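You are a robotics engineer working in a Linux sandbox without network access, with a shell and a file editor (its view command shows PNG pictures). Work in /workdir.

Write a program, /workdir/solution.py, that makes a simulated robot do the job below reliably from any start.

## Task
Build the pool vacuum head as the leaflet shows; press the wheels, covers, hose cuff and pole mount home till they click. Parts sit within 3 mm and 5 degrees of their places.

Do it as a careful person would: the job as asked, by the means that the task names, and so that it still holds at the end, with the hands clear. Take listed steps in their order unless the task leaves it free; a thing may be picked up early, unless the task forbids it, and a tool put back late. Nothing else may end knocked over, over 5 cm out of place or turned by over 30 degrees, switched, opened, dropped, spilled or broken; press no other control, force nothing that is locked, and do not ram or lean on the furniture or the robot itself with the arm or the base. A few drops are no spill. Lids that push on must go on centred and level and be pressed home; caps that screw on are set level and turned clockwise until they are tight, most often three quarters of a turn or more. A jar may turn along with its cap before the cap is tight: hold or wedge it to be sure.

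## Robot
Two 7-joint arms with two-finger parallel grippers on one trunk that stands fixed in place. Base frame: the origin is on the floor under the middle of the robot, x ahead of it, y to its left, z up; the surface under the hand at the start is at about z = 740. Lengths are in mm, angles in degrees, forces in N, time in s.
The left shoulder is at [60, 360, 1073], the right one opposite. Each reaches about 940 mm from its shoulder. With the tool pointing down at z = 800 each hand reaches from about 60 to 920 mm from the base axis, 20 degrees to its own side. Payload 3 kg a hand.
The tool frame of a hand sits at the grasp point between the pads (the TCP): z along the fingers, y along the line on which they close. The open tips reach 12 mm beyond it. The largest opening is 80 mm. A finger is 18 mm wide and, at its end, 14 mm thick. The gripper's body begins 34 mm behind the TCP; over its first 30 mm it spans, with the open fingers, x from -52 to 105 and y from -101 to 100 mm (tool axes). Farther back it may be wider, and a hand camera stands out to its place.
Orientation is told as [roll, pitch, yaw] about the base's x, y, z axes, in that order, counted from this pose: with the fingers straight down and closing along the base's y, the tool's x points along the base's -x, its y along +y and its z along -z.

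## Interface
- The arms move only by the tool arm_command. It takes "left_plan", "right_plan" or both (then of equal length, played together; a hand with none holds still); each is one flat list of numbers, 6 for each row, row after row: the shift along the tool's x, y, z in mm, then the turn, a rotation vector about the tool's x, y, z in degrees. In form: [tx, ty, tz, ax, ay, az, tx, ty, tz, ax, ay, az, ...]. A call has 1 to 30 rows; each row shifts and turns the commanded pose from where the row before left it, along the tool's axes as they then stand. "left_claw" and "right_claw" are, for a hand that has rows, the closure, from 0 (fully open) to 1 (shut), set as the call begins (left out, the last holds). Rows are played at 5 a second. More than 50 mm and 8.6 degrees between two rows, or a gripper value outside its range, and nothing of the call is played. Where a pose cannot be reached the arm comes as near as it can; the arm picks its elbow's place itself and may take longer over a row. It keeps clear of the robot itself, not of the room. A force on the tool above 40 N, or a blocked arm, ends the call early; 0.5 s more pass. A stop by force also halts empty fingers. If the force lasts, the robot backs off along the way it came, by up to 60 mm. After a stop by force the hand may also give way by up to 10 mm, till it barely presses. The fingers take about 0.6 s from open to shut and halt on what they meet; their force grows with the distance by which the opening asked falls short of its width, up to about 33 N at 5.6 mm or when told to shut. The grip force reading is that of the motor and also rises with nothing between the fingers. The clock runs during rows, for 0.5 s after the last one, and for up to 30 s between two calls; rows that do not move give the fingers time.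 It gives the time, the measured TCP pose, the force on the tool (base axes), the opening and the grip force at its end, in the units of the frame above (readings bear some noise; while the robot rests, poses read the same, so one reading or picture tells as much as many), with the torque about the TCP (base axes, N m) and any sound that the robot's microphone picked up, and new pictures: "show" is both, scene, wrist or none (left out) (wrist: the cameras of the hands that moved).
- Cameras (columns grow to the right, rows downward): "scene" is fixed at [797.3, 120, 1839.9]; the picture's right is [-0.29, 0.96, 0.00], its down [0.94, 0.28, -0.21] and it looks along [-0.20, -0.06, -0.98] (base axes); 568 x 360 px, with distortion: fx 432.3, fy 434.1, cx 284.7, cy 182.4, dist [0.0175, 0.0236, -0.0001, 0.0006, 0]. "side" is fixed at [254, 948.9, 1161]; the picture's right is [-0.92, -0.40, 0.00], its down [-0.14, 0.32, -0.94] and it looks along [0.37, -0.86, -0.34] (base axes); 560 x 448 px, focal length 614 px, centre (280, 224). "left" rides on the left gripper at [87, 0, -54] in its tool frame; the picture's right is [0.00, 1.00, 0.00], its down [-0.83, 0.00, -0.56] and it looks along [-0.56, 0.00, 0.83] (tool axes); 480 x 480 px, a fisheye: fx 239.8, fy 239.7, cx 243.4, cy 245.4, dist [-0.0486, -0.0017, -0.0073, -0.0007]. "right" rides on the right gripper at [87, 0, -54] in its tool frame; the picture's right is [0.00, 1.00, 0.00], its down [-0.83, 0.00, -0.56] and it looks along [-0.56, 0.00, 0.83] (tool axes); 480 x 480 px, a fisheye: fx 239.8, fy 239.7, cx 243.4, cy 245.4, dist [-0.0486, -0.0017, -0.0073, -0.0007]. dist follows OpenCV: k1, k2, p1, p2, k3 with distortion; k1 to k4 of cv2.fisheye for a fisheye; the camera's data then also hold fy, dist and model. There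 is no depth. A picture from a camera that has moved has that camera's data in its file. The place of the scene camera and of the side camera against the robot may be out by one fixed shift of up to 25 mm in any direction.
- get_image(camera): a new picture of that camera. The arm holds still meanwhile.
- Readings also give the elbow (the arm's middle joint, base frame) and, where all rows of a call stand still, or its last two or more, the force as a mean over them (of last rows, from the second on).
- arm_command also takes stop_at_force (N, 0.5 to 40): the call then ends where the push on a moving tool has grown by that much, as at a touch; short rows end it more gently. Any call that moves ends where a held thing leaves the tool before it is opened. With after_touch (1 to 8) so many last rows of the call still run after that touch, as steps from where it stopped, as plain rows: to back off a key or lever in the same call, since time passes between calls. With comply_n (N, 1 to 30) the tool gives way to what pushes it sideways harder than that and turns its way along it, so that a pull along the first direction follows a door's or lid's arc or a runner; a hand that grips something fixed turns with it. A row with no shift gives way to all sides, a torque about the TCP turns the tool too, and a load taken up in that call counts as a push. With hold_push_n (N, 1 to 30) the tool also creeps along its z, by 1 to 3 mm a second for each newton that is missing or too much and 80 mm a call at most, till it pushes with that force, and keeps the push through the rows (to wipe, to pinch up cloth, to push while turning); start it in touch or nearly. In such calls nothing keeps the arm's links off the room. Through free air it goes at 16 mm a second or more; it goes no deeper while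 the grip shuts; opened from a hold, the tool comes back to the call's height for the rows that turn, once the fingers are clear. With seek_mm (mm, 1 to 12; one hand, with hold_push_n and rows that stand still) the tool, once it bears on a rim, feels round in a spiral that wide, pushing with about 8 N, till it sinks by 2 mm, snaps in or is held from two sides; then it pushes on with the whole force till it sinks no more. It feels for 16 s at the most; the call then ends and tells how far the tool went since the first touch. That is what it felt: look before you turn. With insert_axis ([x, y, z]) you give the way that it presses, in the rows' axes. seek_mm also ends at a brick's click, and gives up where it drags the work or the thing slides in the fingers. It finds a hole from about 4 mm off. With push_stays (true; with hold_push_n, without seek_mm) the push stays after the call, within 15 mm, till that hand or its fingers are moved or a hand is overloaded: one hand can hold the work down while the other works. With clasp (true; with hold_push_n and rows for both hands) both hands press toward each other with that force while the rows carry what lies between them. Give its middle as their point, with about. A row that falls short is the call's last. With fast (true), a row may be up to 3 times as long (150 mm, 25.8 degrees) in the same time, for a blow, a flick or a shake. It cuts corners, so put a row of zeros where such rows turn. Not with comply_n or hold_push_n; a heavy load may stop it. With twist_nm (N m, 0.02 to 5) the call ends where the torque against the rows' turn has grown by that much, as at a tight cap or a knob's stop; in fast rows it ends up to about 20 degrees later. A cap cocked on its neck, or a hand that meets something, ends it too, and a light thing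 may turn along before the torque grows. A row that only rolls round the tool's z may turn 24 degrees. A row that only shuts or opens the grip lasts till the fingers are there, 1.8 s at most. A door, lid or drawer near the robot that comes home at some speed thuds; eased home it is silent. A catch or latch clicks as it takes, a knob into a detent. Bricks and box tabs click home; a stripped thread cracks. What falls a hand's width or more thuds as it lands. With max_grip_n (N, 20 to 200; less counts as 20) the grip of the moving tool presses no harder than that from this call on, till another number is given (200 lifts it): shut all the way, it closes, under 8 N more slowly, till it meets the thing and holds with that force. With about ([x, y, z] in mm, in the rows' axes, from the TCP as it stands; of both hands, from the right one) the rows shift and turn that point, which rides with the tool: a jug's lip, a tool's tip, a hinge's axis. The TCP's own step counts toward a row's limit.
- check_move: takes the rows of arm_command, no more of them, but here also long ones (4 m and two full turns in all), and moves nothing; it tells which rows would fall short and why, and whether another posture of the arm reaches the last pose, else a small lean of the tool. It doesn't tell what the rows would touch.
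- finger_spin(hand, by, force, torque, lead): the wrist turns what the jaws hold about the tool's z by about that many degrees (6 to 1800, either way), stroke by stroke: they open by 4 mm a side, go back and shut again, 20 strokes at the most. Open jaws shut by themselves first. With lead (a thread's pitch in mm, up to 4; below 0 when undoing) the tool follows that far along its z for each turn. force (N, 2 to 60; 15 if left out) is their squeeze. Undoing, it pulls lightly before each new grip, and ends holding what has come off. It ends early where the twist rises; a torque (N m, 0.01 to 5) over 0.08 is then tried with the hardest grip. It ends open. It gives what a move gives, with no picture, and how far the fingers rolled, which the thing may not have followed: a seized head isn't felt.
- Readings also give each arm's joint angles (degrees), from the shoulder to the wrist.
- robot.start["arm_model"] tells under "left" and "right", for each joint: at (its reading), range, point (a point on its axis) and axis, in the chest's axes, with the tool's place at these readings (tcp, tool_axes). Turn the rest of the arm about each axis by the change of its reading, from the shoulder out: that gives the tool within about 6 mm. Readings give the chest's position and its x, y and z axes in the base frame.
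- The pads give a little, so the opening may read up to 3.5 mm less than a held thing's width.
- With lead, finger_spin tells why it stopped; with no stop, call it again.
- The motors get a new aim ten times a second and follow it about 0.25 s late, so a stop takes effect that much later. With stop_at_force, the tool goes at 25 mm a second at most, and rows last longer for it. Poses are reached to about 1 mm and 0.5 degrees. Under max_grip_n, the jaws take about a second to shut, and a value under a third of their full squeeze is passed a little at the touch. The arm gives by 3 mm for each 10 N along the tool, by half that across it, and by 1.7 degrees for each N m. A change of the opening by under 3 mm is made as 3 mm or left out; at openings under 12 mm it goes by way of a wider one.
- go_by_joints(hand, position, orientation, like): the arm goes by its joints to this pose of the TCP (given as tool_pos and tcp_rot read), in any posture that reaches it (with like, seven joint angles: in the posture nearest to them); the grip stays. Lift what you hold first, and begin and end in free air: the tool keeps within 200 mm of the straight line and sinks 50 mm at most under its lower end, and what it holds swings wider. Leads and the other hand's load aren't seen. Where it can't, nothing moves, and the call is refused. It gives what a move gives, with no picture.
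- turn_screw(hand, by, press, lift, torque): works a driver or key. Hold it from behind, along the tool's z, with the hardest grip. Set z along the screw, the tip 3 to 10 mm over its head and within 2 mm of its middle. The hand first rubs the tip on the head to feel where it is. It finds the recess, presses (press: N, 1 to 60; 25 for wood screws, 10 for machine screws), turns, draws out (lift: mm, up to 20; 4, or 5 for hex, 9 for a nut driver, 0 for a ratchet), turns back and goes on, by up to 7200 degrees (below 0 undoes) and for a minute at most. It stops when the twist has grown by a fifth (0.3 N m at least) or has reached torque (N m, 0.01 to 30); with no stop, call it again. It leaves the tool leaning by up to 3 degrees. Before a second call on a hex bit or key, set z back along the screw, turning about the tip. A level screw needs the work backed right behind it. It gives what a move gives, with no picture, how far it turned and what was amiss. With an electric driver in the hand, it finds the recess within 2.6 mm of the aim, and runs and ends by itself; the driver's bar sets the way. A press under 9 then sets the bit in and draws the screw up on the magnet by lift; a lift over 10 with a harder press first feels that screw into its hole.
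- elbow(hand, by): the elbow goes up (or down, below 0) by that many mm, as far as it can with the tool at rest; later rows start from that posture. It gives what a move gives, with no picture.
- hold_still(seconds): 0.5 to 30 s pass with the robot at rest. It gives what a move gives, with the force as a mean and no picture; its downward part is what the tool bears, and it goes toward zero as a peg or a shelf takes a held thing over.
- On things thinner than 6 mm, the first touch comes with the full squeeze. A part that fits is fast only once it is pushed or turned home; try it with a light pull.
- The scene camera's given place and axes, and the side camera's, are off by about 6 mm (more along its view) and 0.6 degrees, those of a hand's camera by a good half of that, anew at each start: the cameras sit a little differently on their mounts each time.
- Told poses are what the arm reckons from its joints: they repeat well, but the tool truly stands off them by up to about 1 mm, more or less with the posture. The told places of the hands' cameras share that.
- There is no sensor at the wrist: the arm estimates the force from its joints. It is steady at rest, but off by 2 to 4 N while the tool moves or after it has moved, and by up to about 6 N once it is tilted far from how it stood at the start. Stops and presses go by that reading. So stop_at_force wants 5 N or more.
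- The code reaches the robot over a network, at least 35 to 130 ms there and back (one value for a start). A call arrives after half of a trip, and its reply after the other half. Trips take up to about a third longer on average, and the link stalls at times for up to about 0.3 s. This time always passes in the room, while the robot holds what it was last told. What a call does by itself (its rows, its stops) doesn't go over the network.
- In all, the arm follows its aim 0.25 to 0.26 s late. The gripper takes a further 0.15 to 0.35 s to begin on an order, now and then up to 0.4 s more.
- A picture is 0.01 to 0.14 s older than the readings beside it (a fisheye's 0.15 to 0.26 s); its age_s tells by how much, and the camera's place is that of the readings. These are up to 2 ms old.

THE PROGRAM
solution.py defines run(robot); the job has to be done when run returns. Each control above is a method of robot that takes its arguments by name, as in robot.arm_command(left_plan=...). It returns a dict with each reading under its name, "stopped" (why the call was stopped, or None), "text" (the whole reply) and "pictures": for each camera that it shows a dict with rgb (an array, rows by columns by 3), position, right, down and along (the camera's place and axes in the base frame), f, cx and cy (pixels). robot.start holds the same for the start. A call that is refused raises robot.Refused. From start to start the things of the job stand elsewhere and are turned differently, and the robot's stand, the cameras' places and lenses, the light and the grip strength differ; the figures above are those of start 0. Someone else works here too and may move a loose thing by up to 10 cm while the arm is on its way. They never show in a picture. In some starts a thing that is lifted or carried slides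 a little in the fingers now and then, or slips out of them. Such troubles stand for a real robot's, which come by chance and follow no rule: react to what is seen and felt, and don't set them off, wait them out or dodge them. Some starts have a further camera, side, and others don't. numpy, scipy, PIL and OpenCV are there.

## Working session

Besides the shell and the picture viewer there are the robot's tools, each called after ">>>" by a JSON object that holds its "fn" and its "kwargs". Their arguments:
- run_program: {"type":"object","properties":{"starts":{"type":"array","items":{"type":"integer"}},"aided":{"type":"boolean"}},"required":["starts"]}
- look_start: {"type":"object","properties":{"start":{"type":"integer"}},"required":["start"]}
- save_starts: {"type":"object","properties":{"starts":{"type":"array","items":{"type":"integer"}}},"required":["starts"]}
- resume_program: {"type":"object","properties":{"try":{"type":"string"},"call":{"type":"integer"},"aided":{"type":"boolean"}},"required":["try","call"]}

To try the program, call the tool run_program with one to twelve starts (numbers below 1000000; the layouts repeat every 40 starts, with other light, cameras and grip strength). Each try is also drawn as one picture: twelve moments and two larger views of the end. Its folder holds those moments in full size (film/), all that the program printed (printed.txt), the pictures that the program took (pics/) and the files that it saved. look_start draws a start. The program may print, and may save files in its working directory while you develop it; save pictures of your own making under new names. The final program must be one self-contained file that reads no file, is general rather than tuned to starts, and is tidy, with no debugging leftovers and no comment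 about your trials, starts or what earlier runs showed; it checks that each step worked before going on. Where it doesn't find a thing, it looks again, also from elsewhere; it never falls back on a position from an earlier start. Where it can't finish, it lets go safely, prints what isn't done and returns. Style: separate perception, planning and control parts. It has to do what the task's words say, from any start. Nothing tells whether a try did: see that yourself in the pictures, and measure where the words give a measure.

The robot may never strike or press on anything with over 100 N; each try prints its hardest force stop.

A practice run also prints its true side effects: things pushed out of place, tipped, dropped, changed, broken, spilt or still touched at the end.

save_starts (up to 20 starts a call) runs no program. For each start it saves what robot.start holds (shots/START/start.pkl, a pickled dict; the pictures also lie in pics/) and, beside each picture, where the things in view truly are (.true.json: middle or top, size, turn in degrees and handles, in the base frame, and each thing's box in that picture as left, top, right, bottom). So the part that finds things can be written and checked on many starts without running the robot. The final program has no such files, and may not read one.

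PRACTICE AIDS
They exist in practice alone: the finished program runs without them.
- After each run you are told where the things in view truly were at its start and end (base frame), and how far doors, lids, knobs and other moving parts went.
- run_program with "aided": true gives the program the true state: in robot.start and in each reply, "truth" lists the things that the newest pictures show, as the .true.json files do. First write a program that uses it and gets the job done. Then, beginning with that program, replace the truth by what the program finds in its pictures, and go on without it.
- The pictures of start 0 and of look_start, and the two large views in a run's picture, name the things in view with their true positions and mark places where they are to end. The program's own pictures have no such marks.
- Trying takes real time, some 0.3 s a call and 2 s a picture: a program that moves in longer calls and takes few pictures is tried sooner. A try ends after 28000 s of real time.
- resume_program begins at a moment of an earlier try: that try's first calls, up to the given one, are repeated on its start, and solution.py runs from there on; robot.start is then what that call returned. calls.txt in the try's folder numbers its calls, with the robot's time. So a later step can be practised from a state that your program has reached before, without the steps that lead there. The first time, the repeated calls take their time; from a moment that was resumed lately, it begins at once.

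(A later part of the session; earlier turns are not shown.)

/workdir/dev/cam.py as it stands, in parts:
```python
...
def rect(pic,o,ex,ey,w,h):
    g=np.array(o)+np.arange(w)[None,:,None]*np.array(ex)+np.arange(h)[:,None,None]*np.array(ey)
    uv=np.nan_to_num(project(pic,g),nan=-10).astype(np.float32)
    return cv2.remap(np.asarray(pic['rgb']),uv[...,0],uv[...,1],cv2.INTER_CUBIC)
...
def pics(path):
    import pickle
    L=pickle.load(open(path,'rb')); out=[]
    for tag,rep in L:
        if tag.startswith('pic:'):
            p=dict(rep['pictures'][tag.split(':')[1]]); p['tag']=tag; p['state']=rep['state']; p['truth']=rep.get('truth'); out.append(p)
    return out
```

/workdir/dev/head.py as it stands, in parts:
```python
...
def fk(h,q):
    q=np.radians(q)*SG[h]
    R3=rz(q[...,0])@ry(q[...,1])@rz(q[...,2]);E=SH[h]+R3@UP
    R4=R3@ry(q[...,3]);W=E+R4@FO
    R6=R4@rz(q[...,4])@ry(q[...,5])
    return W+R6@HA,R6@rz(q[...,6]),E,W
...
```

>>> {"fn": "run_program", "kwargs": {"starts": [3], "aided": true}}

```text
start 3: the program ran to its end; ended at 89 s after 82 calls; force stops 0; side effects: vac wheel is still touched; picture: runs/005_start3/film.png
truly, at the start (base frame, mm): vacuum head body middle [610.0, 0.0, 755.0], turned -90.0 degrees; ballast weight middle [687.0, -362.0, 748.0], turned -59.0 degrees; ballast weight middle [674.0, -182.0, 748.0], turned -86.0 degrees; ballast weight middle [619.0, -247.0, 748.0], turned -42.0 degrees; ballast weight middle [482.0, -136.0, 748.0], turned -144.0 degrees; wheel middle [780.0, 217.0, 754.0], turned -17.0 degrees; wheel middle [771.0, 24.0, 754.0], turned -78.0 degrees; wheel middle [374.0, 237.0, 754.0], turned -26.0 degrees; wheel middle [710.0, 243.0, 754.0], turned 112.0 degrees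; weight cover middle [769.0, -122.0, 750.0], turned 1.0 degrees; weight cover middle [568.0, -419.0, 750.0], turned 12.0 degrees; hose cuff middle [663.0, 370.0, 761.0], turned 3.0 degrees; pole mount middle [426.0, 105.0, 754.0], turned -5.0 degrees; wheel holder middle [590.0, 255.0, 758.0], turned -90.0 degrees; leaflet middle [936.0, -22.0, 873.0], turned -87.0 degrees
truly, at the end (base frame, mm): vacuum head body middle [591.0, 9.0, 755.0], turned -79.0 degrees; ballast weight middle [687.0, -362.0, 748.0], turned -59.0 degrees; ballast weight middle [674.0, -182.0, 748.0], turned -86.0 degrees; ballast weight middle [619.0, -247.0, 748.0], turned -42.0 degrees; ballast weight middle [482.0, -136.0, 748.0], turned -144.0 degrees; wheel middle [780.0, 217.0, 754.0], turned -17.0 degrees; wheel middle [771.0, 24.0, 754.0], turned -78.0 degrees; wheel middle [563.0, -121.0, 794.0], turned 90.0 degrees; wheel middle [710.0, 243.0, 754.0], turned 112.0 degrees; weight cover middle [769.0, -122.0, 750.0], turned 1.0 degrees; weight cover middle [568.0, -419.0, 750.0], turned 12.0 degrees; hose cuff middle [663.0, 370.0, 761.0], turned 3.0 degrees; pole mount middle [426.0, 105.0, 754.0], turned -5.0 degrees; wheel holder middle [590.0, 255.0, 758.0], turned -90.0 degrees; leaflet middle [936.0, -22.0, 873.0], turned -87.0 degrees
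, 237.5, 757.5] [0.2, 0.1, 0.2] F [0.0, 0.2, 0.6] gap 63.8 0.1 []
closed left [373.7, 237.6, 757.3] [0.2, 0.1, 0.2] F [0.0, 0.3, 0.6] gap 42.9 37.1 []
 left [373.8, 236.8, 850.0] [0.1, 0.3, -0.3] F [-1.2, 0.1, -0.2] gap 42.9 36.4 []
goj left dt 4.4 err [ 0.3  0.2 -0.5] dq [-2.  0.  2.  0.  0. -1. -0.] None
goj right dt 2.4 err [0.2 0.8 0.3] dq [ 1.  0. -1.  0.  0. -0.  0.] None
80 right [519.8, -56.5, 956.3] [44.9, -0.1, 0.0] F [-0.6, -0.2, 1.3] gap 31.5 0.0 []
50 right [519.7, -35.7, 935.4] [45.3, 0.0, 0.1] F [-0.4, -1.6, 0.8] gap 31.5 0.2 []
35 right [519.6, -24.5, 924.4] [44.9, 0.1, 0.1] F [-2.2, 0.0, 0.9] gap 31.5 0.0 []
22 right [520.2, -15.2, 915.3] [44.9, 0.0, 0.0] F [-0.7, -1.3, 1.5] gap 31.5 0.1 []
clock: 66.1
left_tool_pos: [520.2, 2.4, 902.6]
left_tcp_rot: [0.2, -45.1, -89.9]
left_wrist_force: [-0.5, -0.6, -2.5]
left_ft_torque: [-0.23, 0.01, -0.07]
left_finger_gap: 42.9
left_grasp_force: 37.2
left_joint angles: [14.2, 17.9, 19.4, 127.9, 76.8, 32.2, -125.3]
left_elbow: [218.9, 291.9, 1350.0]
right_tool_pos: [520.2, -15.2, 915.3]
right_tcp_rot: [44.9, 0.0, 0.0]
right_wrist_force: [-0.7, -1.3, 1.5]
right_ft_torque: [0.1, -0.14, 0.1]
right_finger_gap: 31.5
right_grasp_force: 0.1
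right_joint angles: [19.1, 14.9, 12.6, 129.3, 75.8, 35.5, -34.0]
right_elbow: [204.0, -291.1, 1357.7]
right joints allow a turn about the tool's z of: [150.0, -170.0]
chest position: [-0.1, -0.0, 1072.9]
chest axes: [[1.0, 0.0, 0.0], [0.0, 1.0, 0.0], [0.0, 0.0, 1.0]]
closed right [520.1, -15.2, 915.6] [44.9, 0.0, 0.0] F [-1.5, 0.0, 2.3] gap 12.9 36.7 []
 left [520.1, 2.1, 902.3] [0.2, -45.1, -89.9] F [-1.1, -0.8, -3.9] gap 42.9 36.6 []
rel right [520.1, -15.6, 916.0] [44.9, 0.0, 0.0] F [-1.4, -1.0, 0.8] gap 12.9 37.0 []
 left [520.1, 2.1, 902.3] [0.2, -45.1, -89.9] F [-1.2, 0.1, -2.7] gap 71.8 0.1 []
 left [519.9, 43.4, 942.8] [-0.2, -44.8, -90.0] F [-1.5, -0.1, -1.2] gap 71.8 0.1 []
goj right dt 2.8 err [-0.2  0.  -0.3] dq [ 0.  0. -0.  0.  0. -0. -0.] None
solution.py:119: UserWarning: Gimbal lock detected. Setting third angle to zero since it is not possible to uniquely determine all angles.
  goj(x,'left',[480,100,930],fr([0,0,1],[0,-1,0])); x.pic('left','hand'); x.pic('side')
goj left dt 4.0 err [-0.1 -0.5  0.4] dq [-1.  0.  1. -0. -0. -0.  0.] None
goj right dt 3.1 err [ 0.  -0.3  0. ] dq [-1.  0.  1.  0. -1. -0.  1.] None
goj left dt 3.1 err [-0.1  0.4 -0.4] dq [-1.  0.  1.  0.  0. -0. -0.] None
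goj right dt 2.7 err [0.1 0.5 0.2] dq [ 0.  0. -0. -0.  0.  0. -0.] None
```

```bash
cd /workdir; head -32 runs/005_start3/printed.txt | cut -c1-150; cd dev; python3 - <<'E'
from cam import *
P=pics('../runs/005_start3/log.pkl')
for i,p in enumerate(P):
    b=[(t['centre'],t['yaw']) for t in p['truth'] if t['name']=='vacuum head body']; print(i,p['tag'][4:],b,end='; ')
g=lambda i:(255*(i/255.)**0.8).astype(np.uint8)
idx=[11,13,16,19,20,24]
ims=[g(P[i]['rgb']) for i in idx]
cv2.imwrite('../out/m.png',np.vstack([np.hstack(ims[:3]),np.hstack(ims[3:6])])[...,::-1])
E
```

```text
goj right dt 1.9 err [-0.4  0.3 -0.4] dq [-0.  0.  1.  0. -1.  0.  1.] None
 right [640.2, -100.4, 830.6] [0.2, -0.2, 30.3] F [-0.5, -1.3, -0.7] gap 80.2 0.1 []
 right [640.3, -100.3, 829.4] [-0.2, -0.1, 29.8] F [-1.0, -1.1, -1.0] gap 80.2 0.0 []
 right [640.2, -99.0, 830.6] [-0.2, -0.1, 29.8] F [-1.0, 0.6, -1.0] gap 80.2 0.0 []
 right [639.6, -100.3, 829.7] [0.5, 0.1, 30.3] F [-0.1, 0.3, -0.1] gap 80.2 0.1 []
 right [640.2, -100.7, 815.1] [-0.1, 0.1, 29.8] F [-1.2, 1.0, -0.4] gap 80.2 0.1 []
 right [640.3, -99.8, 814.5] [-0.2, 0.1, 29.8] F [-1.3, 0.7, -1.6] gap 80.2 0.1 []
 right [639.1, -100.1, 815.9] [0.3, -0.1, 30.3] F [-0.2, -0.4, -1.2] gap 80.2 0.0 []
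 right [640.2, -99.5, 814.6] [-0.1, 0.1, 29.9] F [-1.6, 0.1, -0.8] gap 80.2 0.0 []
x+.3 right [640.5, -99.7, 814.8] [-0.1, 0.1, 29.8] F [-0.7, -0.2, -1.0] gap 80.2 0.1 []
x+.3 right [640.5, -99.7, 814.8] [-0.1, 0.1, 29.8] F [-0.7, -0.2, -1.0] gap 80.2 0.1 []
x+.3 right [639.6, -99.9, 814.8] [-0.1, 0.1, 29.8] F [-0.5, 0.2, -1.0] gap 80.2 0.1 []
x+.3 right [639.7, -99.9, 814.8] [-0.1, 0.1, 29.8] F [-0.4, 0.1, -1.0] gap 80.2 0.0 []
x+.3 right [639.7, -100.8, 814.8] [-0.1, 0.1, 29.8] F [-0.9, -0.1, 0.1] gap 80.2 0.2 []
x+.3 right [638.8, -101.2, 814.8] [-0.1, 0.1, 29.8] F [-0.6, 0.3, 0.6] gap 80.2 0.1 []
0 right [638.8, -101.2, 814.8] [-0.1, 0.1, 29.8] F [-0.7, 0.3, 0.6] gap 80.2 0.1 []
0 right [638.8, -101.2, 814.8] [-0.1, 0.1, 29.8] F [-0.7, 0.3, 0.6] gap 80.2 0.1 []
goj right dt 1.8 err [ 0.  -0.3  0.1] dq [ 7.  0. -7.  0. -1. -0.  1.] None
goj left dt 1.6 err [-0.2  0.  -0.6] dq [ 1.  0. -1. -0.  1.  0. -1.] None
goj left dt 2.9 err [-0.2  0.1  0.7] dq [-0.  0.  0.  0. -1.  0.  0.] None
goj left dt 1.1 err [0.4 0.1 0.4] dq [-0.  0.  0.  0. -0.  0.  0.] None
goj left dt 2.1 err [-0.1 -0.5  0. ] dq [ 0.  0.  0.  0. -0. -0.  0.] None
goj left dt 5.7 err [-0.1  0.5 -0.1] dq [-0.  0.  0. -0.  0.  0. -0.] None
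goj left dt 3.0 err [0.2 0.4 0.2] dq [ 0.  0. -0.  0.  1.  0. -1.] None
goj left dt 3.8 err [ 0.1 -0.3 -0.2] dq [-0.  0.  0.  0. -2.  0.  2.] None
goj left dt 1.5 err [ 0.  -0.1  0.1] dq [-1.  0.  1.  0. -1. -0.  1.] None
goj left dt 1.3 err [ 0.5  0.4 -0.3] dq [-1.  0.  1.  0. -1. -0.  1.] None
goj left dt 1.3 err [-0.1  0.4  0. ] dq [-2.  0.  1.  0. -2. -1.  1.] None
goj left dt 3.2 err [ 0.  -0.3  0.4] dq [ 1.  0. -1.  0. -1.  0.  0.] None
 left [373.8, 237.5, 757.5] [0.2, 0.1, 0.2] F [0.0, 0.2, 0.6] gap 63.8 0.1 []
closed left [373.7, 237.6, 757.3] [0.2, 0.1, 0.2] F [0.0, 0.3, 0.6] gap 42.9 37.1 []
 left [373.8, 236.8, 850.0] [0.1, 0.3, -0.3] F [-1.2, 0.1, -0.2] gap 42.9 36.4 []
0 left:body [([610.0, 0.0, 755.0], -90.0)]; 1 left:body [([610.0, 0.0, 755.0], -90.0)]; 2 left:body [([610.0, 0.0, 755.0], -90.0)]; 3 left:body [([610.0, 0.0, 755.0], -90.0)]; 4 left:body [([591.0, 9.0, 755.0], -79.0)]; 5 left:body [([591.0, 9.0, 755.0], -79.0)]; 6 left:body [([591.0, 9.0, 755.0], -79.0)]; 7 left:body [([591.0, 9.0, 755.0], -79.0)]; 8 left:body [([591.0, 9.0, 755.0], -79.0)]; 9 left:body [([591.0, 9.0, 755.0], -79.0)]; 10 left:wheel [([591.0, 9.0, 755.0], -79.0)]; 11 left:wheel [([591.0, 9.0, 755.0], -79.0)]; 12 left:wheel [([591.0, 9.0, 755.0], -79.0)]; 13 left:wheel [([591.0, 9.0, 755.0], -79.0)]; 14 left:ho [([591.0, 9.0, 755.0], -79.0)]; 15 right:ho [([591.0, 9.0, 755.0], -79.0)]; 16 left:ho [([591.0, 9.0, 755.0], -79.0)]; 17 side: [([591.0, 9.0, 755.0], -79.0)]; 18 right:ho [([591.0, 9.0, 755.0], -79.0)]; 19 right:ho [([591.0, 9.0, 755.0], -79.0)]; 20 right:ho [([591.0, 9.0, 755.0], -79.0)]; 21 left:ho [([591.0, 9.0, 755.0], -79.0)]; 22 side: [([591.0, 9.0, 755.0], -79.0)]; 23 right:ho [([591.0, 9.0, 755.0], -79.0)]; 24 left:ho [([591.0, 9.0, 755.0], -79.0)]; 25 right:ho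 [([591.0, 9.0, 755.0], -79.0)]; 26 left:ho [([591.0, 9.0, 755.0], -79.0)]; 27 left:hand [([591.0, 9.0, 755.0], -79.0)]; 28 left:hand [([591.0, 9.0, 755.0], -79.0)]; 29 side: [([591.0, 9.0, 755.0], -79.0)]; 30 left:hand [([591.0, 9.0, 755.0], -79.0)]; 31 right:inhand [([591.0, 9.0, 755.0], -79.0)]; 32 right:hover [([591.0, 9.0, 755.0], -79.0)]; 
```

View /workdir/out/m.png

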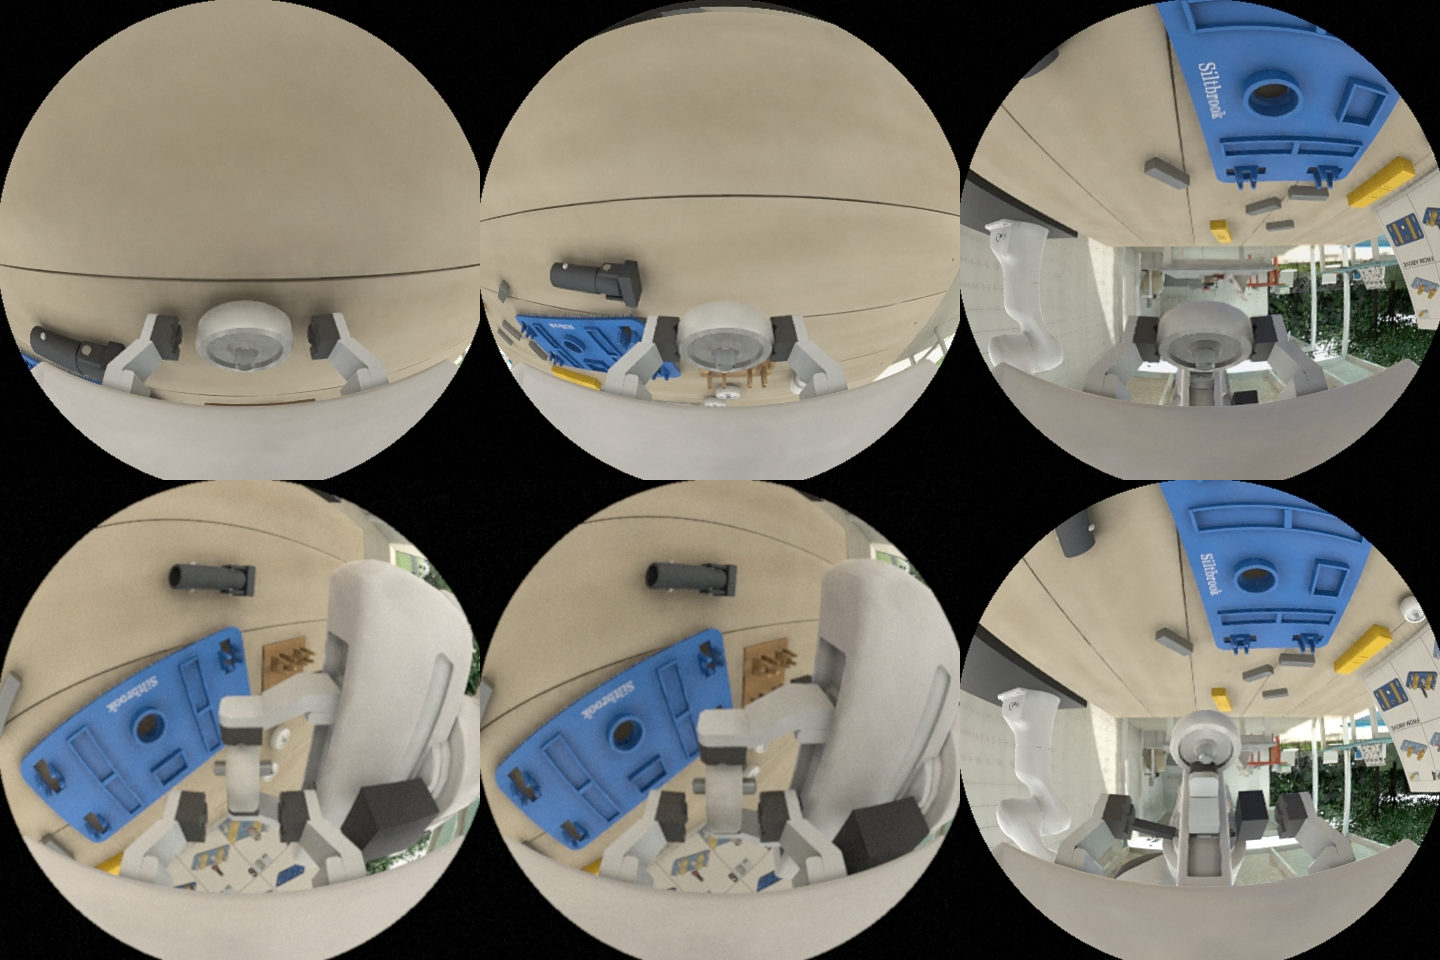

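```bash
cd /workdir/dev; python3 - <<'E'
from cam import *; from kin0 import *
P=pics('../runs/005_start3/log.pkl')
q0,q1=[np.array(P[i]['state']['left_joint angles']) for i in(3,4)]
print(q0,q1); print(fk('left',q0+np.linspace(0,1,7)[:,None]*(q1-q0))[0].round())
g=lambda i:(255*(i/255.)**0.8).astype(np.uint8)
def ortho(p,o,ex,ey,a0,a1,b0,b1,s=3):
    o=np.array(o,float);ex=np.array(ex);ey=np.array(ey)
    im=g(rect(p,o+a0*ex+b0*ey,ex/s,ey/s,int((a1-a0)*s),int((b1-b0)*s))).copy()
    for x in range(a0,a1,20):
        cv2.line(im,(int((x-a0)*s),0),(int((x-a0)*s),8),(255,0,0)); cv2.putText(im,str(x),(int((x-a0)*s)-8,20),0,0.35,(255,0,0))
    for y in range(b0,b1,20):
        cv2.line(im,(0,int((y-b0)*s)),(8,int((y-b0)*s)),(255,0,0)); cv2.putText(im,str(y),(10,int((y-b0)*s)+3),0,0.35,(255,0,0))
    return im
a=ortho(P[28],(520,-50,900),(-1,0,0),(0,0,-1),-100,140,-200,60)
b=ortho(P[30],(520,-50,900),(-1,0,0),(0,0,-1),-120,120,-200,60)
cv2.imwrite('../out/m.png',np.hstack([a,b])[...,::-1])
E
```

```text
[  21.    29.     9.7  119.8   -9.2   31.6 -112.7] [ 78.5  57.9 -53.4  95.3  54.9  56.8  94.7]
[[560.  59. 820.]
 [562.  72. 786.]
 [567.  81. 763.]
 [576.  81. 754.]
 [589.  67. 760.]
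 [602.  34. 782.]
 [609. -20. 820.]]
```

View /workdir/out/m.png

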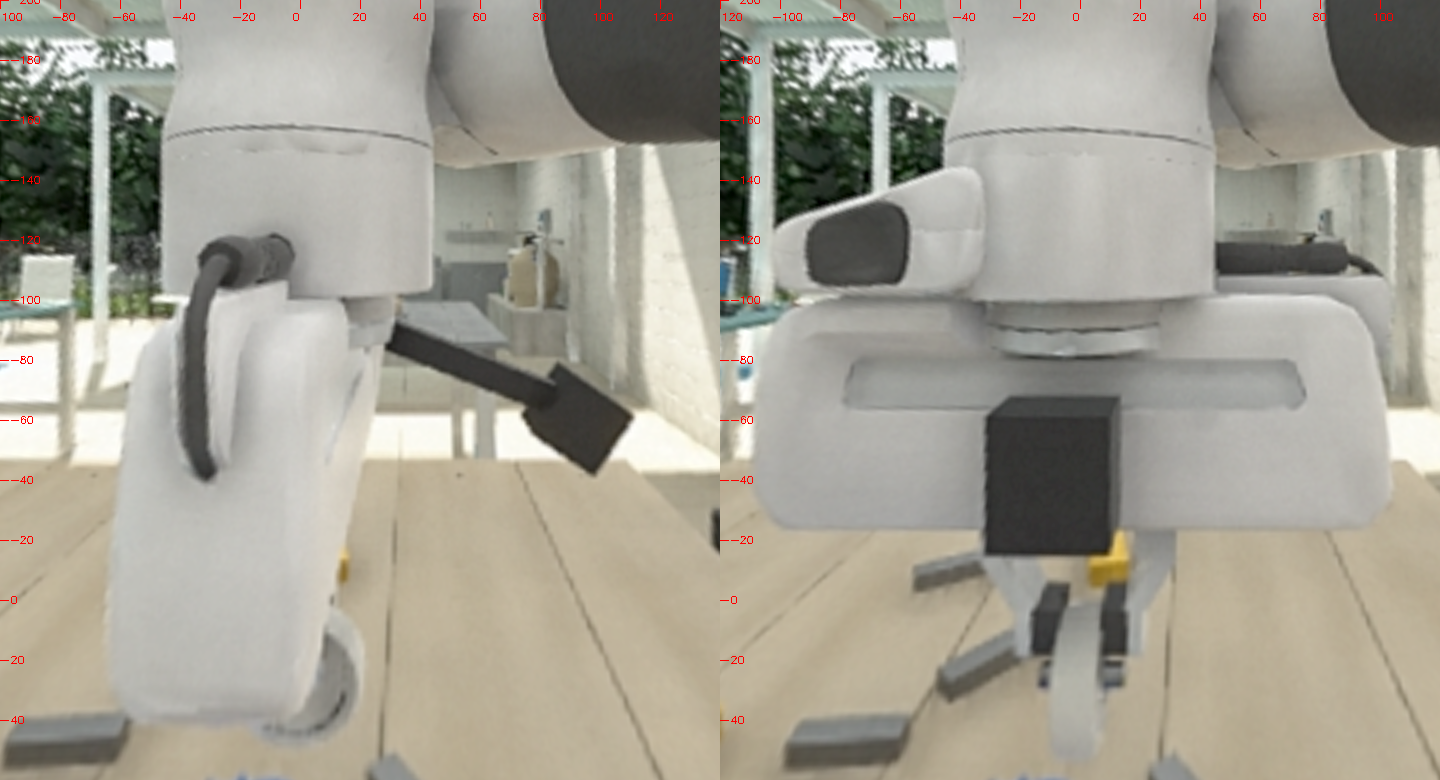

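```bash
mkdir -p /workdir/dev/src; cd /workdir/dev; cat > src/10_geometry.py <<'E'
"""Builds the pool vacuum head: wheels, weights, covers, hose cuff and pole mount.

Lengths are in mm and angles in degrees. A pose is a 4 x 4 matrix. The file has five parts:
geometry, models of the things, perception, planning and control, with the job at the end.
"""
import heapq
import itertools
import warnings
from dataclasses import dataclass, field

import cv2
import numpy as np
from scipy import ndimage
from scipy.optimize import least_squares
from scipy.spatial.transform import Rotation

# ======================================================================================
# Geometry
# ======================================================================================

X, Y, Z = np.eye(3)
TOOL_DOWN = np.diag([-1.0, 1.0, -1.0, 1.0])


def shift(x=0.0, y=0.0, z=0.0):
    pose = np.eye(4)
    pose[:3, 3] = x, y, z
    return pose


def turn(axis, angle=1.0):
    pose = np.eye(4)
    pose[:3, :3] = Rotation.from_rotvec(np.asarray(axis, float) * angle, degrees=True).as_matrix()
    return pose


def frame(origin, x_axis, z_axis):
    """The pose with this z axis whose x axis is nearest to the given one."""
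    z_axis = unit(z_axis)
    y_axis = unit(np.cross(z_axis, x_axis))
    pose = shift(*origin)
    pose[:3, :3] = np.column_stack([np.cross(y_axis, z_axis), y_axis, z_axis])
    return pose


def unit(vectors):
    vectors = np.asarray(vectors, float)
    return vectors / (np.linalg.norm(vectors, axis=-1, keepdims=True) + 1e-12)


def inv(pose):
    return np.linalg.inv(pose)


def apply(pose, points):
    return np.asarray(points, float) @ pose[:3, :3].T + pose[:3, 3]


def step_pose(step):
    """The pose for six numbers: a shift, then a rotation vector."""
    return shift(*step[:3]) @ turn(step[3:])


def pose_step(pose):
    return np.r_[pose[:3, 3], Rotation.from_matrix(pose[:3, :3]).as_rotvec(degrees=True)]


def gap_between(first, second):
    """The distance and the angle between two poses."""
    step = pose_step(inv(first) @ second)
    return np.linalg.norm(step[:3]), np.linalg.norm(step[3:])


def angle_between(first, second):
    return np.degrees(np.arccos(np.clip(unit(first) @ unit(second), -1, 1)))


def raised(pose, height):
    return shift(z=height) @ pose


def rectangle(half_x, half_y, z=0.0, radius=0.0):
    """A counter-clockwise ring of points, with rounded corners if a radius is given."""
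    arc = np.linspace(0, 90, 7) if radius else [45]
    return np.array([[sx * (half_x - radius) + radius * np.cos(np.radians(90 * i + a)),
                      sy * (half_y - radius) + radius * np.sin(np.radians(90 * i + a)), z]
                     for i, (sx, sy) in enumerate([(1, 1), (-1, 1), (-1, -1), (1, -1)])
                     for a in arc])


def lathe(profile, sides=32):
    """The rings of a surface of revolution about z, from (radius, z) pairs."""
    angle = np.linspace(0, 2 * np.pi, sides, endpoint=False)
    return np.array([np.column_stack([r * np.cos(angle), r * np.sin(angle), np.full(sides, z)])
                     for r, z in profile])


def capped(*rings):
    """Closes a stack of rings at both ends."""
    ends = [np.broadcast_to(ring.mean(0), ring.shape) for ring in (rings[0], rings[-1])]
    return np.array([ends[0], *rings, ends[1]])


def block(half_x, half_y, bottom, top):
    return capped(rectangle(half_x, half_y, bottom), rectangle(half_x, half_y, top))


def fence(inner, outer, bottom, top):
    """A rectangular wall on a floor, from its inner and outer half sizes."""
    return np.array([rectangle(outer[0] + 0.1, outer[1] + 0.1, bottom), rectangle(*outer, bottom),
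                     rectangle(*outer, top), rectangle(*inner, top), rectangle(*inner, bottom),
                     rectangle(inner[0] - 0.1, inner[1] - 0.1, bottom)])


class Mesh:
    """Stacks of rings joined by quads; keeps the edges with the normals on both their sides."""

    def __init__(self, *stacks):
        self.stacks = stacks
        starts, ends, lefts, rights, triangles = [], [], [], [], []
        for rings in stacks:
            onward = np.roll(rings, -1, axis=1)
            normals = unit(np.cross(onward[1:] - rings[:-1], rings[1:] - onward[:-1]))
            starts += [rings[1:-1], rings[:-1]]
            ends += [onward[1:-1], rings[1:]]
            lefts += [normals[1:], np.roll(normals, 1, axis=1)]
            rights += [normals[:-1], normals]
            triangles += [np.stack([rings[:-1], onward[:-1], onward[1:]], 2).reshape(-1, 3, 3),
                          np.stack([rings[:-1], onward[1:], rings[1:]], 2).reshape(-1, 3, 3)]
        start, end, left, right = (np.concatenate([a.reshape(-1, 3) for a in arrays])
                                   for arrays in (starts, ends, lefts, rights))
        real = (np.linalg.norm(end - start, axis=1) > 0.3) & ((left * right).sum(1) < 0.9999)
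        self.start, self.end, self.left, self.right = start[real], end[real], left[real], right[real]
        triangles = np.concatenate(triangles)
        areas = np.cross(triangles[:, 1] - triangles[:, 0], triangles[:, 2] - triangles[:, 0])
        self.triangles = triangles[np.linalg.norm(areas, axis=1) > 1e-3]
        self.corners = np.unique(self.triangles.reshape(-1, 3), axis=0)

    def hides(self, eye, points, slack=0.7):
        """Which points lie behind the mesh as seen from the eye (all in the mesh's frame)."""
        a, b, c = (self.triangles[:, i] - eye for i in range(3))
        normal = np.cross(b - a, c - a)
        offset = (normal * a).sum(1)
        facing = offset < 0
        a, b, c, normal, offset = (v[facing] for v in (a, b, c, normal, offset))
        rays = points - eye
        rays = rays - slack * unit(rays)
        hit = rays @ normal.T < offset
        for first, second in ((a, b), (b, c), (c, a)):
            hit &= rays @ np.cross(first, second).T <= 0
        return hit.any(1)
E
cat > models0.py <<'E'
exec(open('/workdir/dev/src/10_geometry.py').read())
BODY0=dict(hx=150,hy=80,rad=16,zt=10,zb=5,sx=122,sy=47.5,sw=8.3,sl=22,fx0=9,fx1=13.5,fb=13.5,ft=9,fi=6.5,fj=4.2,fz=30,fk=26,ff=17,
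  px=66,py=34,pw=10,pl=31,pow=12.5,pol=68,pz=15,cy=-28,cr=21,ci=16.5,cz=22,ch=13,my=44,mw=21,ml=15,mow=24,mol=18,mz=18)
def body(d):
    globals().update({'_'+k:v for k,v in d.items()})
    st=[capped(rectangle(_hx,_hy,_zb,_rad),rectangle(_hx,_hy,_zt,_rad))]
    prong=np.array([[_fj,_zt,0],[_fb,_zt,0],[_ft,_fz,0],[_fi,_fz,0],[_fj,_fk,0]])
    for a in(1,-1):
        for b in(1,-1):
            at=shift(a*_sx,b*_sy)
            st.append(apply(at,np.array([rectangle(_sw+.1,_sl+.1,_zt+.01),rectangle(_sw,_sl,_zt+.01),rectangle(_sw,_sl,_zt-.2)])))
            for c in(1,-1):
                for z0,z1 in((_fx0,_fx1),(-_fx1,-_fx0)):
                    st.append(apply(at@frame((0,0,0),c*Y,c*X),capped(prong+z0*Z,prong+z1*Z)))
            st.append(apply(shift(a*_px,b*_py),fence((_pw,_pl),(_pow,_pl+1),_zt,_pz)[2:])+[0,0,0])
        st.append(apply(shift(a*_px),fence((_pow-1,_pol-1),(_pow,_pol),_zt,_pz)[:4]))
    st.append(apply(shift(0,_cy),lathe([(_cr+.1,_zt),(_cr,_zt),(_cr,_cz),(_ci,_cz),(_ci,_zt)])))
    st.append(apply(shift(0,_my),fence((_mw,_ml),(_mow,_mol),_zt,_mz)))
    return Mesh(*st)
WHEEL0=dict(r=21.5,rc=20.5,h=6.5,hc=5.3,ri=16.5,hi=4.5,ra=3.5,ha=14.5)
def wheel(d):
    globals().update({'_'+k:v for k,v in d.items()})
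    half=[(_r,_hc),(_rc,_h),(_ri,_h),(_ri,_hi),(_ra,_hi),(_ra,_ha),(0,_ha)]
    return Mesh(lathe([(r,-z) for r,z in half[::-1]]+half))
CUFF0=dict(z0=-29.5,rs=15.8,rsc=15,zc=-28.5,z1=-17,rf=21.5,z2=-12,rt=19,rt2=18.5,z3=29.5,ri=13,ri2=16)
def cuff(d):
    globals().update({'_'+k:v for k,v in d.items()})
    return Mesh(lathe([(_ri,_z1),(_ri,_z0),(_rsc,_z0),(_rs,_zc),(_rs,_z1),(_rf,_z1),(_rf,_z2),(_rt,_z2),(_rt2,_z3),(_ri2,_z3),(_ri2,_z2)]))
POLE0=dict(fx=20,fy=14,z0=-50,z1=-39,ex0=13.5,ex1=17.5,ey=8,ez=-15,r0=12,z2=-13,r=13,z3=50,ri=10.5)
def pole(d):
    globals().update({'_'+k:v for k,v in d.items()})
    ears=[apply(shift(s*(_ex0+_ex1)/2),block((_ex1-_ex0)/2,_ey,_z1,_ez)) for s in(1,-1)]
    return Mesh(block(_fx,_fy,_z0,_z1),*ears,lathe([(_r0,_z1),(_r0,_z2),(_r,_z2),(_r,_z3),(_ri,_z3),(_ri,20)]))
WEIGHT0=dict(x=9,y=30,z=8)
COVER0=dict(x=16.5,y=71,z=10.25)
def brick(d): return Mesh(block(d['x'],d['y'],-d['z'],d['z']))
E
cat > src/30_camera.py <<'E'


# ======================================================================================
# Perception
# ======================================================================================

class View:
    """A picture of a hand's fisheye camera, with the camera's pose and what blocks its sight."""

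    FIELD = np.radians(56)

    def __init__(self, picture, mount=np.eye(4), blockers=()):
        self.rgb = np.asarray(picture["rgb"], np.float32)
        self.told = frame(picture["position"], picture["right"], picture["along"])
        self.pose = self.told @ mount
        self.focal = np.array([picture["f"], picture.get("fy", picture["f"])])
        self.centre = np.array([picture["cx"], picture["cy"]])
        self.lens = np.r_[picture["dist"][::-1], 1.0]
        self.blockers = list(blockers)

    @property
    def eye(self):
        return self.pose[:3, 3]

    def project(self, points):
        local = (points - self.eye) @ self.pose[:3, :3]
        radius = np.hypot(local[..., 0], local[..., 1]) + 1e-9
        angle = np.minimum(np.arctan2(radius, local[..., 2]), 1.4)
        scale = angle * np.polyval(self.lens, angle ** 2) / radius
        return self.centre + self.focal * local[..., :2] * scale[..., None]

    def rays(self, pixels):
        flat = (np.asarray(pixels, float) - self.centre) / self.focal
        radius = np.linalg.norm(flat, axis=-1) + 1e-9
        table = np.linspace(0, 1.4, 400)
        angle = np.interp(radius, table * np.polyval(self.lens, table ** 2), table)
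        local = np.concatenate([flat * (np.sin(angle) / radius)[..., None],
                                np.cos(angle)[..., None]], -1)
        return local @ self.pose[:3, :3].T

    def sees(self, points):
        seen = unit(points - self.eye) @ self.pose[:3, 2] > np.cos(self.FIELD)
        for mesh, pose in self.blockers:
            back = inv(pose)
            seen[seen] = ~mesh.hides(apply(back, self.eye), apply(back, points[seen]))
        return seen

    def sample(self, image, pixels):
        flat = pixels.reshape(len(pixels), -1, 2).astype(np.float32)
        values = cv2.remap(image, flat, None, cv2.INTER_LINEAR, borderMode=cv2.BORDER_REPLICATE)
        return values.reshape(pixels.shape[:-1] + image.shape[2:])


class EdgeScan:
    """Points on the visible edges of a posed mesh, each with the picture's edge strength across it."""

    PITCH = 0.5

    def __init__(self, view, mesh, pose, reach, spacing=4.0):
        self.view = view
        eye, up = apply(inv(pose), view.eye), pose[2, :3]
        sight = unit(eye - (mesh.start + mesh.end) / 2)
        left, right = (sight * mesh.left).sum(1), (sight * mesh.right).sum(1)
        outline = left * right < 0
        shade = (mesh.left - mesh.right) @ up
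        crease = (np.minimum(left, right) > 0.1) & (np.abs(shade) > 0.5)
        span = np.linalg.norm(view.project(apply(pose, mesh.end))
                              - view.project(apply(pose, mesh.start)), axis=1)
        ends = np.cumsum(np.minimum(span, 600) * (outline | crease))
        marks = np.arange(spacing / 2, ends[-1], spacing)
        edge = np.searchsorted(ends, marks)
        share = 1 - (ends[edge] - marks) / np.minimum(span[edge], 600)
        points = mesh.start[edge] + share[:, None] * (mesh.end - mesh.start)[edge]
        seen = view.sees(apply(pose, points))
        seen[seen] = ~mesh.hides(eye, points[seen])
        self.edge, self.share, self.points = edge[seen], share[seen], points[seen]
        self.outline = outline[self.edge]
        self.pixels = view.project(apply(pose, self.points))
        onward = self.points + 0.1 * unit(mesh.end - mesh.start)[self.edge]
        along = unit(view.project(apply(pose, onward)) - self.pixels)
        self.across = np.column_stack([along[:, 1], -along[:, 0]])
        self.offsets = np.arange(-reach, reach + self.PITCH / 2, self.PITCH)
        self.strength = np.zeros((0, len(self.offsets)))
        if len(self.points):
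            self.strength = self.measure(along, np.sign(shade[self.edge]))

    def measure(self, along, brighter):
        """Outlines may have any contrast; at a crease the face that looks up is the brighter one."""
        strip = (self.pixels[:, None, None] + self.across[:, None, None] * self.offsets[:, None, None]
                 + along[:, None, None] * np.arange(-2.0, 2.5)[:, None])
        colours = self.view.sample(self.view.rgb, strip).mean(2)
        slope = ndimage.gaussian_filter1d(colours, 0.7 / self.PITCH, axis=1, order=1) / self.PITCH
        slope /= 20 + colours.mean((1, 2))[:, None, None]
        grey = slope.mean(2)
        contrast = np.sqrt(grey ** 2 + 2 * slope.var(2))
        return np.where(self.outline[:, None], contrast, np.maximum(grey * brighter[:, None], 0))

    def offsets_at(self, points):
        return ((self.view.project(points) - self.pixels) * self.across).sum(-1)

    def nearest_peaks(self, offsets, width):
        """For each point the offset of the best edge near the given one, and a weight for it."""
        below, here, above = self.strength[:, :-2], self.strength[:, 1:-1], self.strength[:, 2:]
        place = self.offsets[1:-1] + self.PITCH * (above - below) / (
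            2 * np.maximum(2 * here - above - below, 1e-9))
        peak = (here > below) & (here >= above)
        worth = here ** 2 / (here ** 2 + 0.025 ** 2) * peak
        near = np.exp(-0.5 * (np.where(peak, place - offsets[:, None], 0) / width) ** 2)
        best = (worth * near * here ** 0.3).argmax(1)[:, None]
        place, weight = (np.take_along_axis(v, best, 1)[:, 0] for v in (place, worth * near))
        return np.where(weight > 0, place, offsets), weight
E
cat > fitdims.py <<'E'
exec(open('/workdir/dev/models0.py').read()); exec(open('/workdir/dev/src/30_camera.py').read())
from cam import pics
def tool_pose(state,h):
    T=shift(*state[h+'_tool_pos']); T[:3,:3]=Rotation.from_euler('xyz',state[h+'_tcp_rot'],degrees=True).as_matrix(); return T@TOOL_DOWN
def crude_hand(gap):
    return Mesh(capped(rectangle(21,104,-95),rectangle(21,104,-33)),*[apply(shift(0,s*(gap/2+15)),block(11,17,-34,14)) for s in(1,-1)])
def bundle(make,d0,free,obs,poses,psig,widths=(8,6,4,3,2,1.5,1,1,.8,.7,.7),intr=False,vsig=(.4,.05),mounts=None,verbose=True):
    """obs: list of (pic,key,mountkey)"""
    d=dict(d0); keys=list(poses); mk=sorted({o[2] for o in obs}); fixed=mounts is not None
    nv=len(obs); x=np.zeros(len(free)+6*len(keys)+9*len(mk)+6*nv)
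    o1=len(free);o2=o1+6*len(keys);o3=o2+9*len(mk)
    if fixed:
        for i,k in enumerate(mk): x[o2+9*i:o2+9*i+9]=mounts[k]
    xp=x.copy()
    sig=np.r_[[3.]*len(free),np.tile(psig,len(keys)),np.tile([1e-3]*9 if fixed else [3,3,3,.4,.4,.4]+([2,2,2] if intr else [1e-3]*3),len(mk)),np.tile([vsig[0]]*3+[vsig[1]]*3,nv)]
    def dims(x): return {**d0,**{k:d0[k]+x[i] for i,k in enumerate(free)}}
    def setup(x,i,v):
        p,k,m=obs[i]; a=o1+6*keys.index(k); b=o2+9*mk.index(m); c=o3+6*i
        P=poses[k]; pose=shift(*(P[:3,3]+x[a:a+3]))@turn(x[a+3:a+6])@shift(*-P[:3,3])@P
        v.pose=v.told@step_pose(x[b:b+6])@step_pose(x[c:c+6]); v.focal=np.array([p['f'],p['fy']])+x[b+6]; v.centre=np.array([p['cx'],p['cy']])+x[b+7:b+9]
        return pose,list(range(a,a+6))+list(range(b,b+9))+list(range(c,c+6))
    views=[]
    for p,k,m in obs:
        h=p['tag'].split(':')[1]; views.append(View(p,blockers=[(crude_hand(p['state'][h+'_finger_gap']),tool_pose(p['state'],h))]))
    for it,w in enumerate(widths):
        mesh=make(dims(x)); dm=[]
        for j in range(len(free)):
            y=x.copy();y[j]+=1e-3; m2=make(dims(y)); dm.append(m2 if len(m2.start)==len(mesh.start) else mesh)
        H=np.diag(1/sig**2); g=-(x-xp)/sig**2; res=[]; scans=[]
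        for i,v in enumerate(views):
            pose,idx=setup(x,i,v); s=EdgeScan(v,mesh,pose,max(3,2.5*w)); J=np.zeros((len(s.points),len(x)))
            if w<=3:
              for j,m2 in enumerate(dm):
                J[:,j]=s.offsets_at(apply(pose,m2.start[s.edge]+s.share[:,None]*(m2.end-m2.start)[s.edge]))/1e-3
            for j in idx:
                y=x.copy();y[j]+=1e-3; p2,_=setup(y,i,v); J[:,j]=s.offsets_at(apply(p2,s.points))/1e-3
            setup(x,i,v); t,wt=s.nearest_peaks(np.zeros(len(s.points)),w); W=wt/(.6*max(w,1))**2
            H+=J.T@(J*W[:,None]); g+=J.T@(W*t); res.append((np.sqrt((wt*t*t).sum()/wt.sum()),wt.mean(),len(t))); scans.append((s,t,wt))
        x=x+np.linalg.solve(H,g)
    sd=np.sqrt(np.diag(np.linalg.inv(H)))
    if verbose:
        print(' '.join(f'{k}={dims(x)[k]:.2f}'+('?' if sd[i]>.2 else '') for i,k in enumerate(free)))
        print('rms',np.round([r[0] for r in res],2).tolist(),'w',np.round([r[1] for r in res],2).tolist())
        for i,k in enumerate(keys): print(k,x[o1+6*i:o1+6*i+6].round(2))
        if not fixed:
            for i,k in enumerate(mk): print(k,x[o2+9*i:o2+9*i+9].round(2).tolist())
        print('view sd',x[o3:].reshape(-1,6).std(0).round(2))
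    return dims(x),{k:x[o2+9*i:o2+9*i+9] for i,k in enumerate(mk)},scans
def draw(scan,box=None,size=700):
    s,t,wt=scan
    if box is None:
        c=(s.pixels.min(0)+s.pixels.max(0))/2; r=np.ptp(s.pixels,axis=0).max()/2+10; box=(c[0]-r,c[1]-r,2*r)
    k=size/box[2]; M=np.array([[k,0,-k*box[0]],[0,k,-k*box[1]]])
    im=cv2.warpAffine((255*(s.view.rgb/255)**.7).astype(np.uint8),M,(size,size),flags=cv2.INTER_CUBIC)
    for p,a,o,w in zip(s.pixels,s.across,t,wt):
        q=tuple(((p-box[:2])*k*8).astype(int).tolist()); cv2.circle(im,q,10,(0,255,0) if w>.4 else (255,0,0),-1,cv2.LINE_AA,3)
    return im
def show(ims,cols,name='m'):
    ims=list(ims)
    while len(ims)%cols: ims.append(np.zeros_like(ims[0]))
    cv2.imwrite(f'/workdir/out/{name}.png',np.vstack([np.hstack(ims[i:i+cols]) for i in range(0,len(ims),cols)])[...,::-1])
E
cat > t.py <<'E'
from fitdims import *
import pickle
A=pics('../runs/004_start3/log.pkl');B=pics('../runs/005_start3/log.pkl')
obs=[(p,'b0','R') for p in A[8:23]]+[(p,'b0','L') for p in B[:4]]+[(p,'b1','L') for p in B[4:10]]
poses={'b0':shift(610,0,740)@turn(Z,-90),'b1':shift(591,9,740)@turn(Z,-79)}
d,m,sc=bundle(body,BODY0,list(BODY0),obs,poses,[3,3,.01,.01,.01,1],intr=True,widths=(8,8,6,4,3,3,2,2,1.5,1.5,1,1,1,.8,.7,.7))
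pickle.dump((d,m),open('body.pkl','wb'))
show([draw(sc[5],(60,60,300)),draw(sc[21],(60,60,300))],2)
E
time python3 t.py
```

```text
hx=149.78 hy=80.76 rad=16.13 zt=13.76? zb=8.94? sx=121.36 sy=46.52 sw=8.10 sl=22.09 fx0=8.26 fx1=13.57 fb=12.92 ft=9.07 fi=6.15 fj=4.50 fz=31.05? fk=28.09? ff=17.00? px=67.92 py=34.08 pw=11.44 pl=31.27 pow=11.44 pol=68.02 pz=19.21? cy=-26.56 cr=20.36 ci=16.59 cz=26.38? ch=13.00? my=43.11 mw=21.56 ml=15.07 mow=21.67 mol=15.09 mz=22.34?
rms [0.47, 0.39, 0.33, 0.3, 0.44, 0.39, 0.4, 0.36, 0.31, 0.35, 0.31, 0.26, 0.32, 0.43, 0.44, 0.4, 0.34, 0.27, 0.34, 0.27, 0.33, 0.33, 0.35, 0.32, 0.3] w [0.6, 0.69, 0.77, 0.8, 0.62, 0.64, 0.68, 0.7, 0.77, 0.73, 0.77, 0.81, 0.77, 0.62, 0.64, 0.66, 0.8, 0.84, 0.75, 0.83, 0.75, 0.8, 0.76, 0.76, 0.8]
b0 [ 0.79  0.02 -0.   -0.02  0.01  0.05]
b1 [-0.39  1.2   0.   -0.    0.01 -0.56]
L [0.16, -1.89, -9.2, -0.49, 0.31, 0.23, 0.66, 0.72, 1.73]
R [1.68, 3.18, 0.56, 0.24, -0.18, 0.15, 1.41, 0.4, -0.64]
view sd [0.81 0.87 0.65 0.14 0.11 0.13]
real	0m15.443s
user	0m27.108s
sys	0m0.347s
```

View /workdir/out/m.png

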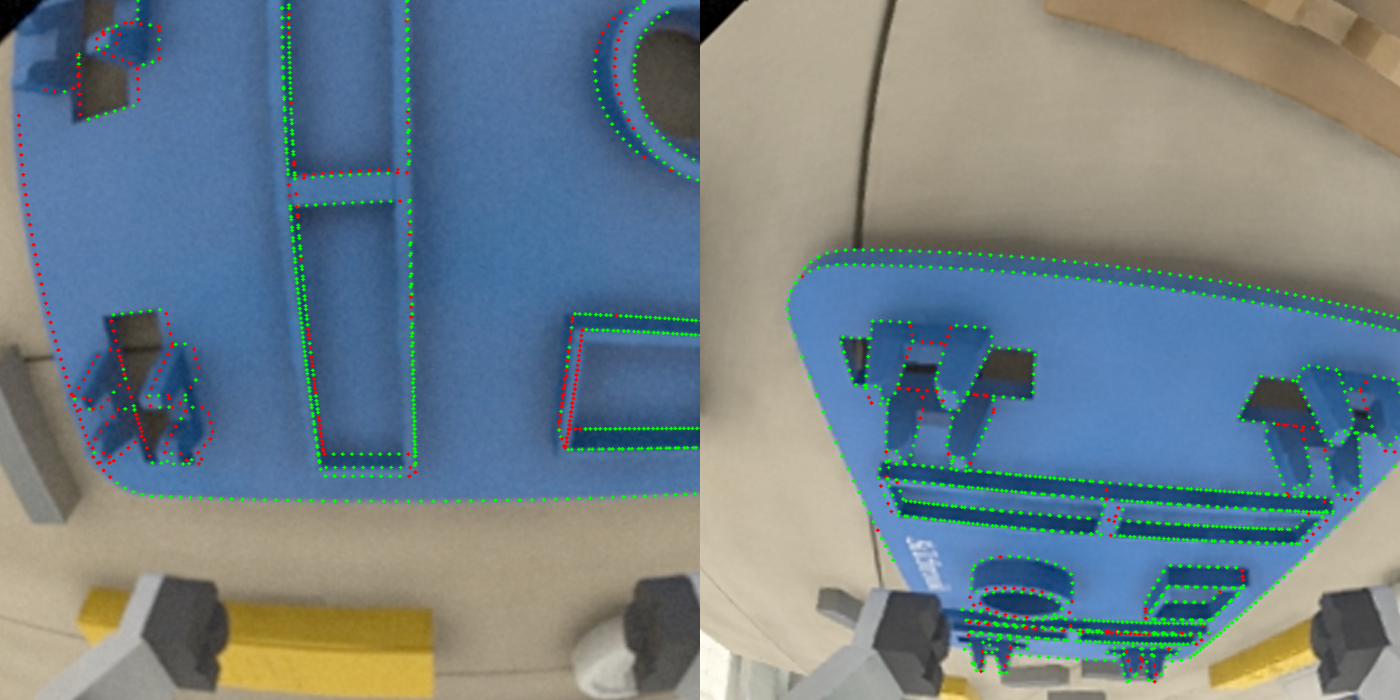

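```bash
cd /workdir/dev; python3 - <<'E'
import re
s=open('models0.py').read()
s=s.replace("            for c in(1,-1):\n","            for c in(1,-1):\n                st.append(apply(at@shift(c*(_fx0+_fx1)/2),block((_fx1-_fx0)/2,_fj+.2,_zt,_ff)))\n",1)
open('models0.py','w').write(s)
E
cat > t.py <<'E'
from fitdims import *
import pickle
A=pics('../runs/004_start3/log.pkl');B=pics('../runs/005_start3/log.pkl')
obs=[(p,'b0','R') for p in A[8:23]]+[(p,'b0','L') for p in B[:4]]+[(p,'b1','L') for p in B[4:10]]
poses={'b0':shift(610,0,740)@turn(Z,-90),'b1':shift(591,9,740)@turn(Z,-79)}
d0=dict(BODY0,zt=12,zb=7.5,sx=122,sy=47,px=68,pw=10,pow=12.5,pl=31,pol=67.5,pz=17.5,cy=-27,cz=24.5,my=43,mw=21,mow=24,ml=15,mol=18,mz=20.5,fx0=8.5,fk=27,ff=18,fj=4.3)
d,m,sc=bundle(body,d0,['zt','zb','sx','sy','px','my','cy','pz','mz','cz'],obs,poses,[3,3,.01,.01,.01,1],intr=False,widths=(8,8,6,5,4,4,3,3,2,2,1.5,1.5,1,1),verbose=True)
import fitdims
mm={k:v for k,v in m.items()}
d,m,sc=bundle(body,d,[k for k in BODY0 if k not in('fz','ch')],obs,poses,[3,3,.01,.01,.01,1],intr=True,widths=(8,6,5,4,4,4,3.1,3.1,3.1,1.5,1,1,1,1,.8,.8,.7,.7,.7))
pickle.dump((d,m),open('body.pkl','wb'))
show([draw(sc[5],(60,60,300)),draw(sc[21],(60,60,300))],2)
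E
time python3 t.py
```

```text
zt=13.13 zb=7.97 sx=122.16 sy=46.12 px=68.11 my=42.64 cy=-26.13 pz=18.50 mz=21.58 cz=24.73
rms [0.52, 0.44, 0.5, 0.49, 0.52, 0.5, 0.46, 0.46, 0.53, 0.52, 0.55, 0.49, 0.51, 0.53, 0.47, 0.45, 0.46, 0.46, 0.47, 0.42, 0.49, 0.52, 0.54, 0.49, 0.48] w [0.73, 0.76, 0.75, 0.75, 0.72, 0.72, 0.73, 0.73, 0.71, 0.73, 0.73, 0.75, 0.74, 0.72, 0.75, 0.75, 0.8, 0.79, 0.78, 0.81, 0.75, 0.78, 0.77, 0.75, 0.76]
b0 [ 0.09  0.2   0.   -0.   -0.    0.12]
b1 [-0.33  0.69  0.   -0.01  0.01 -0.42]
L [-0.9, -3.84, -7.68, -0.36, 0.34, 0.19, -0.0, 0.0, -0.0]
R [1.49, 1.33, 3.04, -0.16, -0.18, 0.1, -0.0, 0.0, -0.0]
view sd [0.51 0.63 0.47 0.1  0.09 0.12]
hx=150.55 hy=80.17 rad=16.36 zt=13.17 zb=8.31 sx=122.41 sy=46.12 sw=8.04 sl=21.92 fx0=8.15 fx1=13.48 fb=12.85 ft=8.97 fi=6.09 fj=4.38 fk=26.78 ff=18.95 px=68.26 py=33.83 pw=9.96 pl=31.00 pow=12.70 pol=67.50 pz=18.67 cy=-26.14 cr=20.43 ci=16.54 cz=24.65 my=42.69 mw=20.54 ml=14.98 mow=23.34 mol=17.86 mz=21.67
rms [0.34, 0.26, 0.32, 0.3, 0.31, 0.29, 0.3, 0.27, 0.29, 0.35, 0.38, 0.31, 0.32, 0.35, 0.3, 0.26, 0.29, 0.31, 0.28, 0.26, 0.32, 0.35, 0.38, 0.31, 0.31] w [0.7, 0.76, 0.74, 0.76, 0.72, 0.74, 0.72, 0.77, 0.74, 0.7, 0.68, 0.74, 0.72, 0.7, 0.75, 0.75, 0.8, 0.77, 0.78, 0.81, 0.72, 0.76, 0.72, 0.73, 0.74]
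b0 [ 0.05  0.3   0.   -0.01 -0.01  0.1 ]
b1 [-0.35  0.55  0.   -0.01  0.01 -0.44]
L [-0.91, -3.72, -7.69, -0.31, 0.52, 0.21, -0.52, 0.72, 0.05]
R [1.61, 1.54, 3.0, 0.02, -0.11, 0.1, -0.51, 0.5, -0.35]
view sd [0.48 0.63 0.49 0.09 0.09 0.11]
real	0m26.799s
user	0m49.389s
sys	0m0.446s
```

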